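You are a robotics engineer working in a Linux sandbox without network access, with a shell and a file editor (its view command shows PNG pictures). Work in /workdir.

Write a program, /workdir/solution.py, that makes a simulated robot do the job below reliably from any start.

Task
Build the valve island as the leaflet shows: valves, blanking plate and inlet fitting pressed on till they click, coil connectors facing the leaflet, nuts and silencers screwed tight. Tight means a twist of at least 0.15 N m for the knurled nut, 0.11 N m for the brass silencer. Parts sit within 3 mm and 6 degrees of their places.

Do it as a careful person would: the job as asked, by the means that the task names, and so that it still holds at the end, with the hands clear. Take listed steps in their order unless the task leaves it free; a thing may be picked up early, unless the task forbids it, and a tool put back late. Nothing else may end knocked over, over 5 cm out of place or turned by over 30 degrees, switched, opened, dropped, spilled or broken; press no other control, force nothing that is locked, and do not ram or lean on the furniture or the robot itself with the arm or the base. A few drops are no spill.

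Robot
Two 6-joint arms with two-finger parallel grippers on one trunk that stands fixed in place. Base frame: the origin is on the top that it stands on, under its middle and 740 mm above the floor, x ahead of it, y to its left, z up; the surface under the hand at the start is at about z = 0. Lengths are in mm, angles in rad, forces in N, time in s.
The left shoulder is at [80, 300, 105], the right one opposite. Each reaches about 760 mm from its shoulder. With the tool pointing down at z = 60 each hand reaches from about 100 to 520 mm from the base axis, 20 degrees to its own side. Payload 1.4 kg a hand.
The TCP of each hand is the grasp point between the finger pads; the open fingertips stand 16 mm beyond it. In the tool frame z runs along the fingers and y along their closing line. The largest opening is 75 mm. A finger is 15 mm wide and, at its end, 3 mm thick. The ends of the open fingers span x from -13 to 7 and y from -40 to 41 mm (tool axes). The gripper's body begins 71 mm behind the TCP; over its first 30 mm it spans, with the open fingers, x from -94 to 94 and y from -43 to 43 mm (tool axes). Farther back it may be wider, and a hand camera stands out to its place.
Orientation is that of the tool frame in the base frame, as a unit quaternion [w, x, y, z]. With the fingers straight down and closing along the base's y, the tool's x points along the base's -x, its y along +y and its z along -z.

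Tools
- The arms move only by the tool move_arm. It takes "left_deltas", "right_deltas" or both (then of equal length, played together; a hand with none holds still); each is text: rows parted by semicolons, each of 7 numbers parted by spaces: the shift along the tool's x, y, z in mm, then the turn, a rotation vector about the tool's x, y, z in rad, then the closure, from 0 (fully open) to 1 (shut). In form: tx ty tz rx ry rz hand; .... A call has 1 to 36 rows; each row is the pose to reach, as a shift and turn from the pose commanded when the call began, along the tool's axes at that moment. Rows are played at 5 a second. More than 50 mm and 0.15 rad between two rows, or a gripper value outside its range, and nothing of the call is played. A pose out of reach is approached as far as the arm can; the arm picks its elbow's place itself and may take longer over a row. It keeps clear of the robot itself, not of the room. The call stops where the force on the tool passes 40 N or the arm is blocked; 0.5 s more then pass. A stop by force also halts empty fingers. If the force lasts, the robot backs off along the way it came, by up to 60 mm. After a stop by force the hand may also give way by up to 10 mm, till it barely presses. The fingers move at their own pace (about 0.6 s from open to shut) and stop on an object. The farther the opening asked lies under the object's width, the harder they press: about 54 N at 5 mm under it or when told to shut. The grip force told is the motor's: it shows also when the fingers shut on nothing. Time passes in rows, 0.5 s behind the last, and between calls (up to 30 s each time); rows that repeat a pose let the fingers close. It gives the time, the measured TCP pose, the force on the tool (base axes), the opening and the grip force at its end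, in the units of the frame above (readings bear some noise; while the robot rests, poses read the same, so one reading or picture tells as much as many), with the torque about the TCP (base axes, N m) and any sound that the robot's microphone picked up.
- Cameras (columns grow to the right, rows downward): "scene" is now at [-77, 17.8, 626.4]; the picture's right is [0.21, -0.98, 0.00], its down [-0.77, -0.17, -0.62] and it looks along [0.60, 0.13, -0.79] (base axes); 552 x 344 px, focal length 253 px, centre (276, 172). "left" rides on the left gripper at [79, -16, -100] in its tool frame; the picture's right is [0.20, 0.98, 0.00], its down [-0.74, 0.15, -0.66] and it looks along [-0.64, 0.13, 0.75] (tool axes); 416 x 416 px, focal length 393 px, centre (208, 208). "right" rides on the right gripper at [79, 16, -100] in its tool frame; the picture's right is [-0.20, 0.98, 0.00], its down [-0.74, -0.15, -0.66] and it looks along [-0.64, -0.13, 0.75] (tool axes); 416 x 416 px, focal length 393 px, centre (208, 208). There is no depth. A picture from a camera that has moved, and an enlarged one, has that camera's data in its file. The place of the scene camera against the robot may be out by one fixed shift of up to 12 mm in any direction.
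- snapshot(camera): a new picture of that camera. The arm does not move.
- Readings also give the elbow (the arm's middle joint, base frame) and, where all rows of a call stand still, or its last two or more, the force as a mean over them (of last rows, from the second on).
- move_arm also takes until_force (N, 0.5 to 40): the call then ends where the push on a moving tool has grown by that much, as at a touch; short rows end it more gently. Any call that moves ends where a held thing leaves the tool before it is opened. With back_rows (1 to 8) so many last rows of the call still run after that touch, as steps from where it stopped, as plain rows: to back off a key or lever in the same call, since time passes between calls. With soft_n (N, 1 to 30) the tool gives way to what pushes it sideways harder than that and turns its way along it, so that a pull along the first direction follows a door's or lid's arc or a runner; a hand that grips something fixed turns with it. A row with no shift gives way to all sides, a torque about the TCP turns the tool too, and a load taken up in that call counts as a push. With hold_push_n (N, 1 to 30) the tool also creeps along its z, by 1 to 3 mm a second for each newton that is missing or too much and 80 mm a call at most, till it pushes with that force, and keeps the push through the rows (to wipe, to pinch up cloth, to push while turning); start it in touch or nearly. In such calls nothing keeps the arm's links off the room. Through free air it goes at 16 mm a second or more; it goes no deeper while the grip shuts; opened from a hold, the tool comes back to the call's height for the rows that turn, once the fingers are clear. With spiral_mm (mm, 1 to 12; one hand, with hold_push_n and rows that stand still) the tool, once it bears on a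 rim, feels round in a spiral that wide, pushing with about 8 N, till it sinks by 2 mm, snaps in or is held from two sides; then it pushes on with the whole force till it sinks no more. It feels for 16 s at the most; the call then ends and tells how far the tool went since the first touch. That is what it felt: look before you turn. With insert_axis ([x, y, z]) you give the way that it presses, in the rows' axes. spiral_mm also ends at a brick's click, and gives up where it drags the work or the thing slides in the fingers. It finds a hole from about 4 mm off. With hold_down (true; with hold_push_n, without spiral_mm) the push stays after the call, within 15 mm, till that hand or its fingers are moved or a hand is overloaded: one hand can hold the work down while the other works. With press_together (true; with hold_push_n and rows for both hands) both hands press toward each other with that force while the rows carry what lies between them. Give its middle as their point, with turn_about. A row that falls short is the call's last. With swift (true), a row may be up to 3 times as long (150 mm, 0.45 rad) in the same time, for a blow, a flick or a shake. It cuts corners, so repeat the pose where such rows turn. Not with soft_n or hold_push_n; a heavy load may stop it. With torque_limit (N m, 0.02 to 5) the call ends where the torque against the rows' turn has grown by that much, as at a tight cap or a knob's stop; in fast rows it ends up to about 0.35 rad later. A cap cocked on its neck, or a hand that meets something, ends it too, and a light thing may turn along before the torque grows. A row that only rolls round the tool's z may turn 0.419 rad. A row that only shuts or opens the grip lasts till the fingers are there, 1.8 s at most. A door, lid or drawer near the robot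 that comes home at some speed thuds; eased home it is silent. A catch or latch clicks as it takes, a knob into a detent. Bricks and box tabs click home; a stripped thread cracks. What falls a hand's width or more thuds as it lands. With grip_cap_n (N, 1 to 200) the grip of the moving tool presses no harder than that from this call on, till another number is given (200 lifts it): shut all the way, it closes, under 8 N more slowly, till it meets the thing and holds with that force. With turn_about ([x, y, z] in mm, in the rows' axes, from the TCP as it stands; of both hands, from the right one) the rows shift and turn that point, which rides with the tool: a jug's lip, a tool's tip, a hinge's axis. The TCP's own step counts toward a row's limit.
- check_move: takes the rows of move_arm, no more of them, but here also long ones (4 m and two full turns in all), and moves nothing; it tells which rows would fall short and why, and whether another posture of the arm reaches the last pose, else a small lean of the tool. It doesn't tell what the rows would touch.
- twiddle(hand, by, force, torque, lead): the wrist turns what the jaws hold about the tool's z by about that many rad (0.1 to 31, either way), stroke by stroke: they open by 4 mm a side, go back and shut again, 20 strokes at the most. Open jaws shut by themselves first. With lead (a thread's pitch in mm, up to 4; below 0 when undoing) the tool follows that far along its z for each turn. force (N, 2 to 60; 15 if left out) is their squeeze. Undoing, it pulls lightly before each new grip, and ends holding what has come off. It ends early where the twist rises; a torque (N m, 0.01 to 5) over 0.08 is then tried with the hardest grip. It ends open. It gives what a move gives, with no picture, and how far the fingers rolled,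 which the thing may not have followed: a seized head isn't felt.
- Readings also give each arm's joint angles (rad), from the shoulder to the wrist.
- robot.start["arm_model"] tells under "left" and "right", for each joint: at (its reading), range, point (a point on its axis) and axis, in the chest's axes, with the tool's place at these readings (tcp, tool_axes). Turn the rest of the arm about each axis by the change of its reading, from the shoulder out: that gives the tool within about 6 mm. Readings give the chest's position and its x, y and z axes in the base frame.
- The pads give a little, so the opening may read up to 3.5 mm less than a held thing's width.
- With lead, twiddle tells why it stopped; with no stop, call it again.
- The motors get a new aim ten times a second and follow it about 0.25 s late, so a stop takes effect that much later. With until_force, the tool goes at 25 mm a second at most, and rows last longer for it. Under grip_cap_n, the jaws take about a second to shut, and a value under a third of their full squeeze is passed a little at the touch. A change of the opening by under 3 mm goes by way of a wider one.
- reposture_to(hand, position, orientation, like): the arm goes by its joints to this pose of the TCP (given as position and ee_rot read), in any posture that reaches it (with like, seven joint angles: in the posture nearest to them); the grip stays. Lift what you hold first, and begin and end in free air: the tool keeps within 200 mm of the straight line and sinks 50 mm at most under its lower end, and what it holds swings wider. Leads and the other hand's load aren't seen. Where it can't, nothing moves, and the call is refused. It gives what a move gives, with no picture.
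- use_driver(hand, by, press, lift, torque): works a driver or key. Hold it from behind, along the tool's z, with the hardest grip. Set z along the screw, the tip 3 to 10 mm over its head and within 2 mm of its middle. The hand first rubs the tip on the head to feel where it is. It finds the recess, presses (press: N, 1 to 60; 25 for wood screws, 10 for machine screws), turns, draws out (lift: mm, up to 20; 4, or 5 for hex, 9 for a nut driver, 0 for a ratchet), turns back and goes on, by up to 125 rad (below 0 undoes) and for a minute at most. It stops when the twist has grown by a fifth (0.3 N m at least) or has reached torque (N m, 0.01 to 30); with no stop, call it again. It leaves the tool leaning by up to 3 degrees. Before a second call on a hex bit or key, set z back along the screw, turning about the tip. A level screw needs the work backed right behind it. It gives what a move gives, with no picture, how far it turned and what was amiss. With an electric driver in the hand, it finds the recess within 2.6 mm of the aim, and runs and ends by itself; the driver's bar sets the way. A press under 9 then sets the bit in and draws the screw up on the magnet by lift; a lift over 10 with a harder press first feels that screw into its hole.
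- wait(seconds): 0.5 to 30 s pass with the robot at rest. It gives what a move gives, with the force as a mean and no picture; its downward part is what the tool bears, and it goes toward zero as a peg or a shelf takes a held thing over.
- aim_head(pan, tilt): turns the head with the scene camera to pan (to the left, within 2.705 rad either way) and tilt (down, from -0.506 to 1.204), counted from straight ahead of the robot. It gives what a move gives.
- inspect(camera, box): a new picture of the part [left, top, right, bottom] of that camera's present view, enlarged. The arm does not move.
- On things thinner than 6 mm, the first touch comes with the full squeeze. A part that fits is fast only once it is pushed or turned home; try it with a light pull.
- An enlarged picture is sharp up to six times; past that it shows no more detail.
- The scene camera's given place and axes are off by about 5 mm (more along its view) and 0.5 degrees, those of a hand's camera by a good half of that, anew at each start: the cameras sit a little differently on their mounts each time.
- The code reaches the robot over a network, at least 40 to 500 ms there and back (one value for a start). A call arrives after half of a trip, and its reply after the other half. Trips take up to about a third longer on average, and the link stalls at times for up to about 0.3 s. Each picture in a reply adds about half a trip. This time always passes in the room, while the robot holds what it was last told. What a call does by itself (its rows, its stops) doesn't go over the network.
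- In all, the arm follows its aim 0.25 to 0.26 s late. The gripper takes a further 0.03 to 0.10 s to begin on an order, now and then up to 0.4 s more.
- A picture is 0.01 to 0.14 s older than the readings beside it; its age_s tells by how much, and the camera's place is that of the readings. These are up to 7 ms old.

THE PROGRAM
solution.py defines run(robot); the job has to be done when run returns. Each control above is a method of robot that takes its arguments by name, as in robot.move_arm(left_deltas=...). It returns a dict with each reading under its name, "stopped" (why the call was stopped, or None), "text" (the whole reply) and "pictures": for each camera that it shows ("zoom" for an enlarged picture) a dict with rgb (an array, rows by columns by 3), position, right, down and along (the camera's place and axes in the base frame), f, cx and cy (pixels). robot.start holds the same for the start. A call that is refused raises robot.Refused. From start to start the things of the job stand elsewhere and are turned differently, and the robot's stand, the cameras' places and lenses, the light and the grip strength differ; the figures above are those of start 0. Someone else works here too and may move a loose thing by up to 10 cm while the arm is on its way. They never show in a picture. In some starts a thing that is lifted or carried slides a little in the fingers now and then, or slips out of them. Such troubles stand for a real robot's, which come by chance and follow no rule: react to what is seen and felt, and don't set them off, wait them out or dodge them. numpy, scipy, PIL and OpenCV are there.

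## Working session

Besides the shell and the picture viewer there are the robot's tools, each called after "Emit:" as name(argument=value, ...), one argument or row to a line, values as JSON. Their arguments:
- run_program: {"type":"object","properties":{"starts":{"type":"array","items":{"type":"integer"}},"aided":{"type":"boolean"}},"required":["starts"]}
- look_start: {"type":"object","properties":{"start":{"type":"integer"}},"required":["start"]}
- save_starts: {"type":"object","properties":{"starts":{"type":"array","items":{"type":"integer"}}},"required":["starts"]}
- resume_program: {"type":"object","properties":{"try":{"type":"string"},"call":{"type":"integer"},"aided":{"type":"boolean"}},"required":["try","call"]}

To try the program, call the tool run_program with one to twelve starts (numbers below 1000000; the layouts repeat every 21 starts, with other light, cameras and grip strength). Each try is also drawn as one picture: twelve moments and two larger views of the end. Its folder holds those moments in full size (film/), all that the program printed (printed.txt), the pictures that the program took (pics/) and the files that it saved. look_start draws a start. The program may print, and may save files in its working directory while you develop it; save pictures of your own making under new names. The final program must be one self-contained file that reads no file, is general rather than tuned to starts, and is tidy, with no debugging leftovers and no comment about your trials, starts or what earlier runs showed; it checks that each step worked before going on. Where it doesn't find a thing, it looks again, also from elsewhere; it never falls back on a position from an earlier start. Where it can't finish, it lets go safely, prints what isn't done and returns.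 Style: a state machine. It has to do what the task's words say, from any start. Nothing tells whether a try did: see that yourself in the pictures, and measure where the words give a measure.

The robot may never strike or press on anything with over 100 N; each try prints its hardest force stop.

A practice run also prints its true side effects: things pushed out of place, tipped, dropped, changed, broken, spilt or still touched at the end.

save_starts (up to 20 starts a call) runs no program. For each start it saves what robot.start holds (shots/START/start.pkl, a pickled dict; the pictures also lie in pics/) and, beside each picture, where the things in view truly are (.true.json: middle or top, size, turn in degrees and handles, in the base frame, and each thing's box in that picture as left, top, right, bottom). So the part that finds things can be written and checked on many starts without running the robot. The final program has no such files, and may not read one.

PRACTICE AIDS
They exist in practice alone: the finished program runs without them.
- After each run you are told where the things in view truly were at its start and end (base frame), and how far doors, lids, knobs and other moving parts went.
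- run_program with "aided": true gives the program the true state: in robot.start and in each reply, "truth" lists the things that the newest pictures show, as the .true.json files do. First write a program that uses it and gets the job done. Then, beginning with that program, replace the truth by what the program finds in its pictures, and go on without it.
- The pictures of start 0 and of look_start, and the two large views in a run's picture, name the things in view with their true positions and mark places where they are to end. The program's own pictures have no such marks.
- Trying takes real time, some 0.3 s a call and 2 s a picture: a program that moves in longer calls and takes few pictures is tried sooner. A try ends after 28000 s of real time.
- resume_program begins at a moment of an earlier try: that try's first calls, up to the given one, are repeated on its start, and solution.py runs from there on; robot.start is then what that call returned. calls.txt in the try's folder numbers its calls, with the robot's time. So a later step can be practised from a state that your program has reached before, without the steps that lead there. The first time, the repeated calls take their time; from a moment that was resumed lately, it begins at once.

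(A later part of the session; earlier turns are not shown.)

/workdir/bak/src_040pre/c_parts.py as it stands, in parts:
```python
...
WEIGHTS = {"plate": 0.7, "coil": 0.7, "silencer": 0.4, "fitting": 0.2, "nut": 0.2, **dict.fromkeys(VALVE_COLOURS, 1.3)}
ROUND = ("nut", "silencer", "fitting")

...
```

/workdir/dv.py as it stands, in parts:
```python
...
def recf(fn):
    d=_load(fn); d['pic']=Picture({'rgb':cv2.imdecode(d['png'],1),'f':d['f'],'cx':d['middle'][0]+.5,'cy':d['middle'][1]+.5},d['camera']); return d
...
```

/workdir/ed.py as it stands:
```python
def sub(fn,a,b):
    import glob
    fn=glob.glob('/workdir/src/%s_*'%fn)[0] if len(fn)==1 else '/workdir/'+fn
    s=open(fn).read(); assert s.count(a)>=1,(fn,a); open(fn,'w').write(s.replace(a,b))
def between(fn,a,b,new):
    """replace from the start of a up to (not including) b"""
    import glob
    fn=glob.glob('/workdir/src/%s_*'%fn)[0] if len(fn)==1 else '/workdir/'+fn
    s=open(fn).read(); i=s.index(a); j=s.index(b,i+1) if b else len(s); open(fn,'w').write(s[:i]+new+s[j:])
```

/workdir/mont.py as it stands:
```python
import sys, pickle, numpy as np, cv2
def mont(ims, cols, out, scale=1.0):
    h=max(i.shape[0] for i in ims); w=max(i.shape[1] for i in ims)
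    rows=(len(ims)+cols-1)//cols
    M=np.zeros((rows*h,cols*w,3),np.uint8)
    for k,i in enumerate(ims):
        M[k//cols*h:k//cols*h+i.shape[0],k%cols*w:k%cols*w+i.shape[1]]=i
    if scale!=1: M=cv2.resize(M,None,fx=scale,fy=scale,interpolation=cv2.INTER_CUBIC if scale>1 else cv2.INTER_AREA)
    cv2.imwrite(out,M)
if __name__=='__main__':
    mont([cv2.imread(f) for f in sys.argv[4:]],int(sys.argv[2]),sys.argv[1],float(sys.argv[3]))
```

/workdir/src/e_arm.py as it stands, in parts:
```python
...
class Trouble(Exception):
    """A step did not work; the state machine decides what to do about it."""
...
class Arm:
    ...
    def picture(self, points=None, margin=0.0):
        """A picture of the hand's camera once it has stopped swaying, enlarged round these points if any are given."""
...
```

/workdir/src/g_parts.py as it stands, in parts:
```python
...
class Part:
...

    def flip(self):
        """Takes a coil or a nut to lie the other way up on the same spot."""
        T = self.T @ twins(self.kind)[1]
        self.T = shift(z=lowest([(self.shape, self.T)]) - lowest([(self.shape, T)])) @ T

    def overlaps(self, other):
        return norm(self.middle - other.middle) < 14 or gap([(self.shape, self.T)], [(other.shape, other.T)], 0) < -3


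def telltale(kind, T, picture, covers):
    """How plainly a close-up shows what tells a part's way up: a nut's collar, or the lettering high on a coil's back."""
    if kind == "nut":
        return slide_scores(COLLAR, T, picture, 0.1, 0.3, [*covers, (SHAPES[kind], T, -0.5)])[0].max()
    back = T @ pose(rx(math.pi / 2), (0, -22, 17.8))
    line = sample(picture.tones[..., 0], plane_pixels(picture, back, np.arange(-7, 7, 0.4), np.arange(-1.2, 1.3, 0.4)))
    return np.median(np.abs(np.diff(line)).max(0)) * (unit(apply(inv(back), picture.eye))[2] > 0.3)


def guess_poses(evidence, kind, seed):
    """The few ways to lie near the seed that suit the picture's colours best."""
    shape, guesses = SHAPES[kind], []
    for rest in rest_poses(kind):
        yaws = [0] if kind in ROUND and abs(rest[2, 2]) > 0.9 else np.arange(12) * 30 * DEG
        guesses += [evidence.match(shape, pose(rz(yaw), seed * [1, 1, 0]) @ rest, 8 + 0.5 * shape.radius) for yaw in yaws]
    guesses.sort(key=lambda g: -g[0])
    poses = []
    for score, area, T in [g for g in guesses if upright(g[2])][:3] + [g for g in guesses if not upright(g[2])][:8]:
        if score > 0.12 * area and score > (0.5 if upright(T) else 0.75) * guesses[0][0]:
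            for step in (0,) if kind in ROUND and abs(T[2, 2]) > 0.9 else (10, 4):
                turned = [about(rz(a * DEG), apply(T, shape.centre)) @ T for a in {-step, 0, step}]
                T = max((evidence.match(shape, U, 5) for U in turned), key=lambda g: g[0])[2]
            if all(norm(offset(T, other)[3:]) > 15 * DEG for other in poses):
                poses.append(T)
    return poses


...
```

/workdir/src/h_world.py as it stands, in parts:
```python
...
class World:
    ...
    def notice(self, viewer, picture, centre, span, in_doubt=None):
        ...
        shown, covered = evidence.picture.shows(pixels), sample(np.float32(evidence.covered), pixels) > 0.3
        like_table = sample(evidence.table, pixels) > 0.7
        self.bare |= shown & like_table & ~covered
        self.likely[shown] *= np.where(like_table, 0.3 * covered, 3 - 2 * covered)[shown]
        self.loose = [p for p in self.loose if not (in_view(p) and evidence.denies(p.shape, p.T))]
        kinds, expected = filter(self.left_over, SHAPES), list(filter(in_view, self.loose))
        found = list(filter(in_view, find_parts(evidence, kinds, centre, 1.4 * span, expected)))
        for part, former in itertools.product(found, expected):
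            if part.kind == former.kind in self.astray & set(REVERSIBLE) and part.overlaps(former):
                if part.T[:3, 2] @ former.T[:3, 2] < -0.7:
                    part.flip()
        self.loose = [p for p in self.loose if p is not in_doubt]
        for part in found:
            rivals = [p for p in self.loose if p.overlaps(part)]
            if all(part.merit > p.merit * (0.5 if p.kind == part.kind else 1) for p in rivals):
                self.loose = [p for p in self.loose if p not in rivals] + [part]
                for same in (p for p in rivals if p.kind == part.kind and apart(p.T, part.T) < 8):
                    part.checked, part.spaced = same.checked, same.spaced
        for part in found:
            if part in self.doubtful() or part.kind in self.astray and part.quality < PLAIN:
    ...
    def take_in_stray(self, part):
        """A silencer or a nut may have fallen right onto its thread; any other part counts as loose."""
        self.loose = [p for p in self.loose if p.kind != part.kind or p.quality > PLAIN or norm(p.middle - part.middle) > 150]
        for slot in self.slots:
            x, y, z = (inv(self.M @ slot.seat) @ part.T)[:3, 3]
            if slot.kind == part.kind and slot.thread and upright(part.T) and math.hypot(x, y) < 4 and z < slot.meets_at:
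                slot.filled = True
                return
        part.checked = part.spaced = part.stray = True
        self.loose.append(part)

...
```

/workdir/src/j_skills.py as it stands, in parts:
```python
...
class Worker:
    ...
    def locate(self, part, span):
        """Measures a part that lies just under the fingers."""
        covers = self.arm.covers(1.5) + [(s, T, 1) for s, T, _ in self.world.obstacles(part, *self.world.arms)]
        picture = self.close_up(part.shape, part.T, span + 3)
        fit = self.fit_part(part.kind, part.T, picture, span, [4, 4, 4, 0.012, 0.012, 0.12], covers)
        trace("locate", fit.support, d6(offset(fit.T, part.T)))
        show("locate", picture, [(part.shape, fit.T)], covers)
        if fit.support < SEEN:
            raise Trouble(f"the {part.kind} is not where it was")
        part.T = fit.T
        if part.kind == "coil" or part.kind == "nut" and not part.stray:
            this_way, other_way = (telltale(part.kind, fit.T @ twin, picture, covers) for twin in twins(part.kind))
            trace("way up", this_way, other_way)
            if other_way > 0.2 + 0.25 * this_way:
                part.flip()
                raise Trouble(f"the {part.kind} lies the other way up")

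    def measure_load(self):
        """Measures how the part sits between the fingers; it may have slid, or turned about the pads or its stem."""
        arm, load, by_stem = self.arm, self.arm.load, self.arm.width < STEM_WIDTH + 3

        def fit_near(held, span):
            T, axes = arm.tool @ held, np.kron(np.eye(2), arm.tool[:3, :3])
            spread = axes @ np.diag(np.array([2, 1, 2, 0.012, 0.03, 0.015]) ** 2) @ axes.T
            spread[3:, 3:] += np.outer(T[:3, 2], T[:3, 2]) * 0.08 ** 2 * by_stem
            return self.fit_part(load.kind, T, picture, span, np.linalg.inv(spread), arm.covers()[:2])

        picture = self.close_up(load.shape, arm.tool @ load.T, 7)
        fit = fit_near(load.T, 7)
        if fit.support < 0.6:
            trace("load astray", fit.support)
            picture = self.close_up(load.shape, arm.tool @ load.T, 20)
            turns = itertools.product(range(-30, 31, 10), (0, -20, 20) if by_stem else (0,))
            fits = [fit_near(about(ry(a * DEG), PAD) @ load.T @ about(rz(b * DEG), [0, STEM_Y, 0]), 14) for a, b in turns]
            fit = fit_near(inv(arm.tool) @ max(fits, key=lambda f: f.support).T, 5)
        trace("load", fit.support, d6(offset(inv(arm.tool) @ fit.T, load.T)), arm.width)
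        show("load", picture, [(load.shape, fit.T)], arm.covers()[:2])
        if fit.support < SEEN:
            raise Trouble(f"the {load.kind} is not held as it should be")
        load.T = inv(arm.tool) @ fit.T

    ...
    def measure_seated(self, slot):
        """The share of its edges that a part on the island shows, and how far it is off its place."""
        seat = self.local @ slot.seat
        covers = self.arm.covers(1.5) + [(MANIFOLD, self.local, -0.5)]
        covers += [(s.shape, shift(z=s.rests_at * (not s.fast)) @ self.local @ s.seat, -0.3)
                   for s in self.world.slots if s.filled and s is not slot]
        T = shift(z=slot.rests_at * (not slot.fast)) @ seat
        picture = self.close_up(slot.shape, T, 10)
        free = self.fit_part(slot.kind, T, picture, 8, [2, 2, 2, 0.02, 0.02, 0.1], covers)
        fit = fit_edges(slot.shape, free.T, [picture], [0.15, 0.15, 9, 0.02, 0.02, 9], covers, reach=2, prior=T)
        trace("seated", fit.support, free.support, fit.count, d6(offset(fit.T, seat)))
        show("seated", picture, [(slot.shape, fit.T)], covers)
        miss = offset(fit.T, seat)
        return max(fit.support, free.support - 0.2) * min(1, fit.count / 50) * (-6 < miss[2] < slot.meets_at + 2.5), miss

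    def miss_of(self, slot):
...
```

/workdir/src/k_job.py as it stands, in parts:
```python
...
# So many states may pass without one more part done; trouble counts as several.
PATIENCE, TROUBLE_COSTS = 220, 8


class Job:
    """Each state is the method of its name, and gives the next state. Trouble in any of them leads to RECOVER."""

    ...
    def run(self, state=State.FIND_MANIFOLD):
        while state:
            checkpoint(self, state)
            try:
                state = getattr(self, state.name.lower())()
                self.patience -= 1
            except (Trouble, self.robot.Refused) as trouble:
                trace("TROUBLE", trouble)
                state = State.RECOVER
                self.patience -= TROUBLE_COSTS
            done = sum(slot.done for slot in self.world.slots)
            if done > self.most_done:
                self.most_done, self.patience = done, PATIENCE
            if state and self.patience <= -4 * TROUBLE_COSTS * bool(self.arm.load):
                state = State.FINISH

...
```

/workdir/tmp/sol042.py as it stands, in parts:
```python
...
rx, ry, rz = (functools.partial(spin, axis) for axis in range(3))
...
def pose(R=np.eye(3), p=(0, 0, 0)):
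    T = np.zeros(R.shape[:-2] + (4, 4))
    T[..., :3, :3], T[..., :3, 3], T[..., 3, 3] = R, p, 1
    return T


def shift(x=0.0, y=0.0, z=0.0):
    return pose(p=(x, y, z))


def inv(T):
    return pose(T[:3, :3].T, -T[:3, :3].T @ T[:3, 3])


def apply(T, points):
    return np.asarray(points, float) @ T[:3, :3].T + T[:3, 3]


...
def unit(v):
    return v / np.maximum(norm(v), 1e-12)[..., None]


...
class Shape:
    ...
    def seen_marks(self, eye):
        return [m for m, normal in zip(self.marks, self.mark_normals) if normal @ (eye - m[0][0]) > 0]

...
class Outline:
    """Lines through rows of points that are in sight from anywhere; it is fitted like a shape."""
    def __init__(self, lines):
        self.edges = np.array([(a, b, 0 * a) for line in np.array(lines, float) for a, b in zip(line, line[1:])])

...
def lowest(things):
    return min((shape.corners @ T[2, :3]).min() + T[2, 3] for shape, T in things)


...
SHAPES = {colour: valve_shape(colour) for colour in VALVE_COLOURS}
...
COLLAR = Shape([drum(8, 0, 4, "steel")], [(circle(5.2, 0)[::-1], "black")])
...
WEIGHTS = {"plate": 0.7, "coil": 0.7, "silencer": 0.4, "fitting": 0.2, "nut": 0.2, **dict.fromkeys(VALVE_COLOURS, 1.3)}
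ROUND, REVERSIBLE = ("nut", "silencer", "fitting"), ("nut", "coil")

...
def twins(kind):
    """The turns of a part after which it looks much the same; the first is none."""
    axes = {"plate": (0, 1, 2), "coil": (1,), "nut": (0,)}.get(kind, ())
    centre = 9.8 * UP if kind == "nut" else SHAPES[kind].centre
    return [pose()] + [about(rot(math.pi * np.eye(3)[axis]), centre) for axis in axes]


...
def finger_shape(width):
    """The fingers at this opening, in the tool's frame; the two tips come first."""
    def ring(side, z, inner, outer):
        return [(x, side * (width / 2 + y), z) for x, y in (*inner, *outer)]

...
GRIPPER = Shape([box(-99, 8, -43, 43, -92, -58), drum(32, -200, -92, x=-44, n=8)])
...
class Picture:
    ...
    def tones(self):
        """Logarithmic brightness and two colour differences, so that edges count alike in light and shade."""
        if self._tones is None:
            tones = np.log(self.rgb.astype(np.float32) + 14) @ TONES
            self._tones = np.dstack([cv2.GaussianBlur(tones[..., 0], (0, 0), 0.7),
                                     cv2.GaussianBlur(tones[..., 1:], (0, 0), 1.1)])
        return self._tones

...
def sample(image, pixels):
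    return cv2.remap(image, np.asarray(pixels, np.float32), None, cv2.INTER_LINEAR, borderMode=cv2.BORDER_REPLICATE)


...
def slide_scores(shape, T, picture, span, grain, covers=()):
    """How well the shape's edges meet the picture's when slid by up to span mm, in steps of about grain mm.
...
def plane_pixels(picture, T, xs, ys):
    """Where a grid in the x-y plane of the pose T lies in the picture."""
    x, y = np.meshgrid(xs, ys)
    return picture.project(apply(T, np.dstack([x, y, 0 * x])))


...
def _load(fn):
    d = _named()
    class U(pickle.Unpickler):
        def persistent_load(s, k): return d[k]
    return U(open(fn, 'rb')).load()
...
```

View /workdir/tmp/a.png

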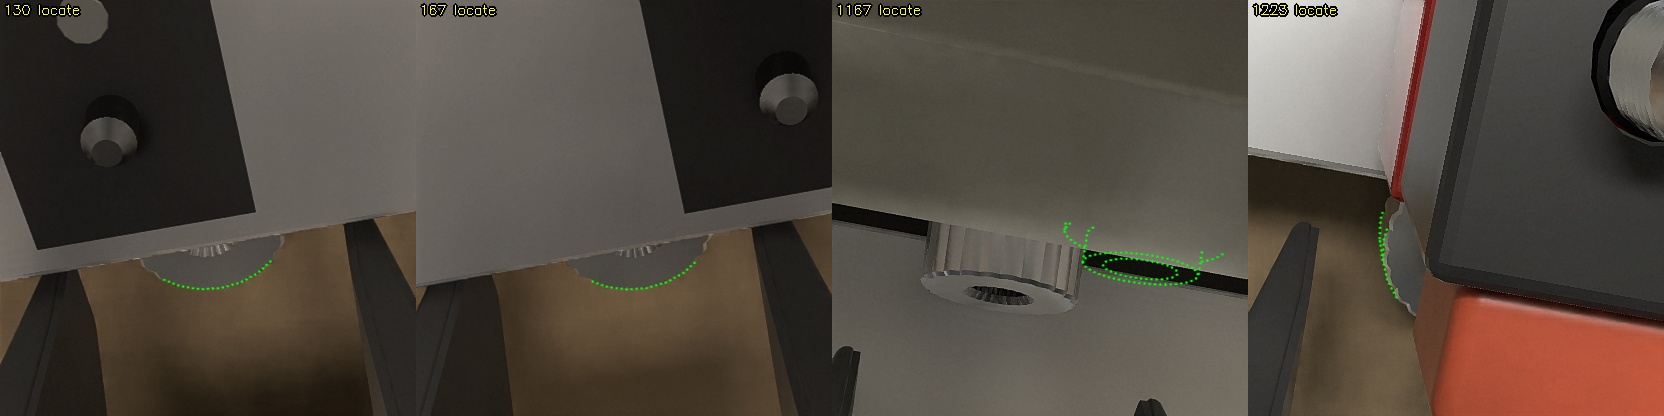

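```bash
cd /workdir && cat > tmp/e.py <<'E'
from ed import *
sub("b", """        self.edges = np.array([(a, b, 0 * a) for line in np.array(lines, float) for a, b in zip(line, line[1:])])""",
"""        self.edges = np.array([(a, b, (0, 0, 0)) for line in lines for a, b in zip(line, line[1:])], float)""")
sub("c", """ROUND, REVERSIBLE = ("nut", "silencer", "fitting"), ("nut", "coil")""", """ROUND = ("nut", "silencer", "fitting")""")
between("g", "    def flip(self):", "    def overlaps(", '''    def flip(self, twin):
        """Takes the part to lie another way round on the same spot."""
        T = self.T @ twin
        self.T = shift(z=lowest([(self.shape, self.T)]) - lowest([(self.shape, T)])) @ T

    def turn_like(self, former):
        """Of the ways round that look the same, takes the one in which the part lay before."""
        axes = slice(1 if self.kind == "plate" else 2, 3)
        for twin in twins(self.kind)[1:]:
            if np.diag(inv(former.T) @ self.T @ twin)[axes].min() > 0.7:
                self.flip(twin)

''')
between("g", "def telltale(", "def guess_poses(", '''def telltale(kind, T, picture, covers):
    """How plainly a close-up shows a nut's collar, a plate's label or holes, or the lettering high on a coil's back."""
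    shape = SHAPES[kind]
    if kind == "nut":
        return slide_scores(COLLAR, T, picture, 0.1, 0.3, [*covers, (shape, T, -0.5)])[0].max()
    if kind == "plate":
        eye = apply(inv(T), picture.eye)
        rings = [[*ring, ring[0]] for ring, _ in shape.seen_marks(eye) if abs(unit(eye - ring[0])[2]) > 0.25]
        return slide_scores(Outline(rings), T, picture, 0.4, 0.3, covers)[0].max() if rings else 0.0
    back = T @ pose(rx(math.pi / 2), (0, -22, 17.8))
    line = sample(picture.tones[..., 0], plane_pixels(picture, back, np.arange(-7, 7, 0.4), np.arange(-1.2, 1.3, 0.4)))
    return np.median(np.abs(np.diff(line)).max(0)) * (unit(apply(inv(back), picture.eye))[2] > 0.3)


def turned_twin(kind, fit, picture, covers):
    """The turn from a fitted pose to the way round that a close-up shows, or None if it shows no other way."""
    if len(twins(kind)) == 1 or fit.count < 80:
        return None
    this_way, *other_ways = (telltale(kind, fit.T @ twin, picture, covers) for twin in twins(kind))
    trace("way up", this_way, *other_ways, fit.count)
    return twins(kind)[1 + np.argmax(other_ways)] if max(other_ways) > max(0.2 + 0.25 * this_way, this_way) else None


''')
sub("h", """            if part.kind == former.kind in self.astray & set(REVERSIBLE) and part.overlaps(former):
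                if part.T[:3, 2] @ former.T[:3, 2] < -0.7:
                    part.flip()
""", """            if part.kind == former.kind in self.astray and part.overlaps(former):
                part.turn_like(former)
""")
sub("h", """        part.checked = part.spaced = part.stray = True
""", """        part.checked, part.stray, part.spaced = True, True, lowest([(part.shape, part.T)]) > 5
""")
between("j", """        if part.kind == "coil" or part.kind == "nut" and not part.stray:""", "    def measure_load(", """        twin = turned_twin(part.kind, fit, picture, covers)
        if twin is not None and not (part.kind == "nut" and part.stray):
            part.flip(twin)
            raise Trouble(f"the {part.kind} lies another way round")

""")
E
./py tmp/e.py; grep -n "def show" -A25 devtail.py | head -50; cat > tmp/v.py <<'E'
exec(open("dv.py").read())
def trace(*a): pass
import sys
for d in sorted(glob.glob('runs/04[24]_*')):
    out=[]
    for f in sorted(glob.glob(d+'/r*_locate.pkl')+glob.glob(d+'/r*_seated.pkl')):
        r=recf(f)
        sh,T=r['items'][0][:2]
        if len(sh.solids)==1 and abs(sh.high[2]-16)<.1:
            s=[telltale("plate",T@tw,r['pic'],r['covers']) for tw in twins("plate")]
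            out.append(os.path.basename(f)[1:7]+" "+"/".join(f"{v*100:.0f}" for v in s))
    print(d[5:],"; ".join(out[:16]))
E
./py tmp/v.py
```

```text
16:def show(name, pic, items, covers=()):
17-    if name == 'stray':
18-        _dump({'pics': [_pd(p) for p in pic], 'args': covers, 'poses': [T for _, T in items], 'truth': _S.get('truth'), 'M': _S['job'].world.M}, 's%04d.pkl' % _S['n'])
19-        for i, p in enumerate(pic): show('stray%d' % i, p, items)
20-        return
21-    im = (pic.rgb[..., ::-1] * 1.2).clip(0, 255).astype('u1').copy()
22-    for shape, T in items:
23-        for u in pic.project(apply(T, edge_points(shape, T, pic, covers)[0])):
24-            cv2.circle(im, (int(u[0] * 16), int(u[1] * 16)), 10, (0, 255, 0), -1, cv2.LINE_AA, 4)
25-    t = '%d %s' % (_S['n'], name)
26-    cv2.putText(im, t, (3, 14), 0, .45, (0, 0, 0), 3); cv2.putText(im, t, (3, 14), 0, .45, (0, 255, 255), 1)
27-    cv2.imwrite('o%04d_%s.jpg' % (_S['n'], name), im)
28-    _dump({'name': name, 'png': cv2.imencode('.png', pic.rgb)[1], 'f': pic.f, 'middle': pic.middle, 'camera': pic.camera,
29-           'poses': [T for _, T in items], 'kinds': [next((k for k in SHAPES if SHAPES[k] is s), None) for s, _ in items],
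30-           'tool': _S['job'].arm.tool, 'width': _S['job'].arm.width, 'truth': _S.get('truth')}, 'r%04d_%s.pkl' % (_S['n'], name))
31-def _named():
32-    g = globals(); d = {k: v for k, v in g.items() if isinstance(v, (Shape, type)) and getattr(v, '__module__', __name__) == Shape.__module__ or k in ('Thread', 'State')}
33-    d.update({'S_' + k: v for k, v in SHAPES.items()}); d['robot'] = _S.get('robot'); return d
34-def _dump(o, fn):
35-    ids = {id(v): k for k, v in _named().items() if v is not None}
36-    with open(fn, 'wb') as f:
37-        class P(pickle.Pickler):
38-            def persistent_id(s, x): return ids.get(id(x))
39-        P(f).dump(o)
40-def _load(fn):
41-    d = _named()Traceback (most recent call last):
  File "/workdir/tmp/v.py", line 8, in <module>
    sh,T=r['items'][0][:2]
         ~^^^^^^^^^
KeyError: 'items'
```

```bash
cd /workdir && cat > tmp/v.py <<'E'
exec(open("dv.py").read())
def trace(*a): pass
import sys
for d in sorted(glob.glob('runs/04[24]_*')):
    out=[]
    for f in sorted(glob.glob(d+'/r*_locate.pkl')+glob.glob(d+'/r*_seated.pkl')):
        r=_load(f)
        if r['kinds']==['plate']:
            r=recf(f); T=r['poses'][0]
            cov=[(finger_shape(round(r['width'],1)),r['tool'],1.5),(GRIPPER,r['tool'],1.5)]
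            s=[telltale("plate",T@tw,r['pic'],cov) for tw in twins("plate")]
            out.append(os.path.basename(f)[1:7]+" "+"/".join(f"{v*100:.0f}" for v in s))
    print(d[5:],"; ".join(out[:22]))
E
./py tmp/v.py
```

```text
042_start127 0303_l 59/8/10/7; 0327_l 68/7/6/6; 0357_s 72/8/3/3
042_start128 0421_l 0/8/5/5; 0448_l 70/6/5/3; 0482_s 74/5/1/4
042_start131 0310_l 70/7/6/2; 0344_s 72/5/6/2
042_start132 0388_l 66/8/11/3; 0412_l 66/6/3/4; 0445_s 72/6/2/3
042_start137 0406_l 67/7/9/5; 0430_l 68/6/4/3; 0459_s 72/6/2/3
042_start138 0540_l 66/8/7/2; 0565_l 68/5/2/2; 0589_l 71/6/3/3; 0625_s 74/6/2/2
042_start140 0078_l 60/11/12/15; 0128_l 71/6/3/4; 0384_l 63/9/11/3; 0410_l 63/6/3/4; 0449_s 74/5/2/2
042_start141 0207_l 71/5/4/2; 0258_s 71/4/1/2
042_start142 0356_l 64/9/11/3; 0387_l 72/9/6/5; 0422_s 72/6/4/4
042_start144 0495_l 51/11/14/6; 0520_l 64/6/8/6; 0544_l 67/5/3/2; 0577_s 72/4/1/1
042_start145 0295_l 71/11/12/3; 0321_l 68/6/4/3; 0351_s 72/6/2/3
044_start128 0495_l 69/6/4/6; 0522_l 68/6/3/3; 0557_s 73/5/2/4
044_start138 0681_l 69/9/10/5; 0715_l 69/6/3/3; 0742_s 73/7/2/2
044_start142 0470_l 0/0/0/5; 0504_l 0/0/0/0; 0507_l 0/0/0/0; 0531_l 26/10/7/56; 0535_l 23/20/8/58; 0556_l 3/5/3/0; 0559_l 6/5/8/66; 0795_l 4/4/4/0; 0798_l 4/3/6/70; 1055_l 3/4/5/0; 1058_l 6/6/9/62; 1286_l 4/4/3/0; 1289_l 5/5/7/68; 1438_s 6/5/6/68; 1453_s 7/3/3/25; 1459_s 8/8/4/43; 1464_s 17/9/6/48; 1479_s 8/6/3/24; 1485_s 9/9/5/42; 1490_s 16/8/4/46; 1506_s 3/8/4/42; 1520_s 7/5/3/23
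044_start145 0339_l 70/13/14/12; 0362_l 67/7/5/3; 0391_s 74/7/2/3
044_start147 0177_l 64/10/8/7; 0209_l 65/17/8/0; 0225_l 69/11/6/0; 0243_l 0/0/0/6; 0458_l 65/12/14/19; 0482_l 69/8/5/4; 0514_s 71/8/4/5
044_start150 0294_l 67/7/7/2; 0311_l 66/5/6/3; 0334_l 70/6/3/3; 0360_s 74/7/3/2
044_start155 0055_l 0/5/6/7; 0396_l 62/8/12/6; 0420_l 68/8/4/4; 0448_s 74/7/3/3
044_start156 0312_l 0/0/0/0; 0343_l 73/6/4/3; 0372_s 75/5/3/3
044_start157 0284_l 65/8/5/6; 0314_s 69/9/4/5
044_start181 0333_l 66/5/4/2; 0409_l 66/7/5/4; 0450_s 73/6/3/3
044_start185 0291_l 63/8/6/5; 0355_s 78/6/2/2
```

```bash
cd /workdir && cat > tmp/e.py <<'E'
from ed import *
sub("j", """        return max(fit.support, free.support - 0.2) * min(1, fit.count / 50) * (-6 < miss[2] < slot.meets_at + 2.5), miss
""", """        reversed_plate = slot.kind == "plate" and turned_twin(slot.kind, free, picture, covers) is not None
        if reversed_plate or not -6 < miss[2] < slot.meets_at + 2.5:
            return 0.0, miss
        return max(fit.support, free.support - 0.2) * min(1, fit.count / 50), miss
""")
E
./py tmp/e.py; for d in runs/04[24]_*; do echo "${d#runs/} snaps $(grep -o 'heard:.*' $d/log.txt | grep -o snap | wc -l) pops $(grep -o 'heard:.*' $d/log.txt | grep -o pop | wc -l) $(grep '^==' $d/log.txt | tail -1 | cut -c1-26)"; done; grep -h -o 'heard:.*' runs/04[24]_*/log.txt | sort | uniq -c; ls runs/044_start150 | grep -v "^[ocrs][0-9]"
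```

```text
042_start127 snaps 18 pops 12 == 1469 t2093 FINISH nut o
042_start128 snaps 11 pops 5 == 1399 t2215 RECOVER nut 
042_start131 snaps 10 pops 4 == 1493 t2352 FINISH nut o
042_start132 snaps 17 pops 11 == 1724 t2586 RECOVER nut 
042_start137 snaps 16 pops 10 == 1433 t2249 FINISH nut o
042_start138 snaps 5 pops 2 == 910 t1619 RECOVER green
042_start140 snaps 9 pops 3 == 2155 t3307 PEER nut on 
042_start141 snaps 16 pops 10 == 1294 t1998 FINISH nut o
042_start142 snaps 7 pops 1 == 1650 t3313 PEER coil on
042_start144 snaps 10 pops 4 == 1440 t2153 FINISH nut o
042_start145 snaps 12 pops 6 == 1105 t2002 RECOVER nut 
044_start128 snaps 20 pops 14 == 1592 t2754 RECOVER nut 
044_start138 snaps 23 pops 17 == 1909 t3254 FINISH nut o
044_start142 snaps 5 pops 0 == 2067 t3401 CHOOSE coil 
044_start145 snaps 16 pops 10 == 1268 t1986 FINISH nut o
044_start147 snaps 19 pops 13 == 1621 t3060 FINISH nut o
044_start150 snaps 14 pops 8 == 1526 t2487 FINISH nut o
044_start155 snaps 19 pops 13 == 1763 t2996 FINISH nut o
044_start156 snaps 16 pops 10 == 1259 t2163 FINISH nut o
044_start157 snaps 12 pops 6 == 1250 t1954 FINISH nut o
044_start181 snaps 10 pops 4 == 1408 t2156 FINISH nut o
044_start185 snaps 11 pops 5 == 1273 t2114 FINISH nut o
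    164 heard: pop
      2 heard: pop, pop
    295 heard: snap
      1 heard: snap | stopped in row 4 (right hand): the force on the tool passed its limit at 40 N (the readings are from after the stop); the commanded pose is now the measured one
      1 heard: thud
      1 heard: thud | stopped in row 11 (left hand): the held thing left the tool; the commanded pose is now the measured one
calls.txt
film
film.png
log.txt
pics
printed.txt
solution.py
start.pkl
```

```bash
cd /workdir && cat > tmp/e.py <<'E'
from ed import *
sub("k", """PATIENCE, TROUBLE_COSTS = 220, 8
""", """PATIENCE, TROUBLE_COSTS = 220, 8

# Besides a step that fails, a picture without what is sought in it can leave a fit with nothing to reckon on.
MISHAPS = (Trouble, ValueError, IndexError, cv2.error)
""")
sub("k", """            except (Trouble, self.robot.Refused) as trouble:
                trace("TROUBLE", trouble)""", """            except (*MISHAPS, self.robot.Refused):
                trace("TROUBLE", _why())""")
sub("k", """        except (Trouble, self.robot.Refused) as trouble:
            print(""", """        except (*MISHAPS, self.robot.Refused) as trouble:
            print(""")
E
./py tmp/e.py; cat >> devtail.py <<'E'
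def _why():
    import sys, traceback
    e = sys.exc_info()[1]
    return str(e) if isinstance(e, Trouble) else repr(e) + traceback.format_exc()
E
cat build.py; cat x_stop.py; sed -n 42,100p devtail.py
```

```text
"""build.py final | build.py [-r try call [STATE]] [-x 'stop expression'] [-f extra.py]"""
import sys,glob,re
a=sys.argv[1:]; s=''.join(open(f).read() for f in sorted(glob.glob('/workdir/src/*.py')))
if a==['final']:
    s=''.join(l for l in s.splitlines(True) if not re.match(r'\s*(trace|show|checkpoint)\(',l))
else:
    def opt(k):
        if k not in a: return []
        r=a[a.index(k)+1:]; return r[:next((i for i,x in enumerate(r) if x in('-r','-x','-f')),len(r))]
    r=opt('-r'); s+=open('/workdir/devtail.py').read()
    s+='RESUME = %r\ndef HOOK(job, state): return %s\n'%(r and [r[0],int(r[1]),*r[2:]],(opt('-x') or ['False'])[0])
    for f in opt('-f'): s+=open(f).read()
compile(s,'solution.py','exec'); open('/workdir/solution.py','w').write(s)
_rec=Job.recover
def _recover(job):
    _S['recs']=_S.get('recs',0)+1
    if _S['recs']>MAXREC: raise _Stop()
    return _rec(job)
Job.recover=_recover
MAXREC=9
    class U(pickle.Unpickler):
        def persistent_load(s, k): return d[k]
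    return U(open(fn, 'rb')).load()
class _Stop(BaseException): pass
class _Spy:
    def __init__(s, robot): s._r = robot; s.start = robot.start; s.Refused = robot.Refused
    def __getattr__(s, k):
        f = getattr(s._r, k)
        def g(**kw):
            _S['n'] += 1
            try: r = f(**kw)
            except s.Refused as e: trace('   #%d' % _S['n'], k, 'REFUSED', str(e)[:200]); raise
            if r.get('truth'): _S['truth'] = r['truth']
            _S['t'] = r.get('time_s', _S['t'])
            if k not in ('snapshot', 'inspect'):
                h = kw.get('hand') or ('right' if 'right_deltas' in kw else 'left')
                x = ' | '.join(l for l in r['text'].split('\n') if not l.startswith(('right_', 'left_', 'chest', 'head', 'time_s', 'stops so far')) and 'joints allow' not in l)
                trace('   #%d' % _S['n'], k, kw.get(h + '_deltas', '').count(';') + 1, 't', r.get('time_s'), 'F', r.get(h + '_ft_force'), 'M', r.get(h + '_moment'), 'w', r.get(h + '_gripper_width'), r.get(h + '_grasp_force'), r.get(h + '_position'))
                if x.strip(): trace('  !%d' % _S['n'], x[:300])
            return r
        return g
def checkpoint(job, state):
    _S['job'] = job; job.head.whole._tones = None
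    trace('==', _S['n'], 't%d' % _S['t'], state.name, job.slot or '', '| cpu', int(time.process_time()), 'MB', __import__('resource').getrusage(0).ru_maxrss // 1024)
    _dump((job, state.name), 'c%04d.pkl' % _S['n'])
    if HOOK(job, state): raise _Stop()
def run(robot):
    robot = _S['robot'] = _Spy(robot)
    try:
        if RESUME:
            d = '/workdir/runs/%s/' % RESUME[0]
            robot.start = pickle.load(open(d + 'start.pkl', 'rb')); _S['n'] = RESUME[1]
            job, name = _load(d + 'c%04d.pkl' % RESUME[1]); state = State[RESUME[2] if len(RESUME) > 2 else name]
        else:
            job, state = Job(robot), State.FIND_MANIFOLD
        pickle.dump(robot.start, open('start.pkl', 'wb')); _S['job'] = job
        job.run(state)
    except _Stop: trace('stopped by hook')
    except Exception: trace(traceback.format_exc()); print(traceback.format_exc()[-300:])
def _why():
    import sys, traceback
    e = sys.exc_info()[1]
    return str(e) if isinstance(e, Trouble) else repr(e) + traceback.format_exc()
```

```bash
cd /workdir && sed -i 's/MAXREC=9/MAXREC=12/' x_stop.py && python3 build.py -x '_S["t"]>3400' -f x_stop.py && cp -r src bak/src_045 && ./dall 2 2>&1 | tail -5 | cut -c1-400
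```

```text
2 33s done 16 moves 25 PUSH:coi@438/t8/104 coi20w> yel0s CAL bluO0
```

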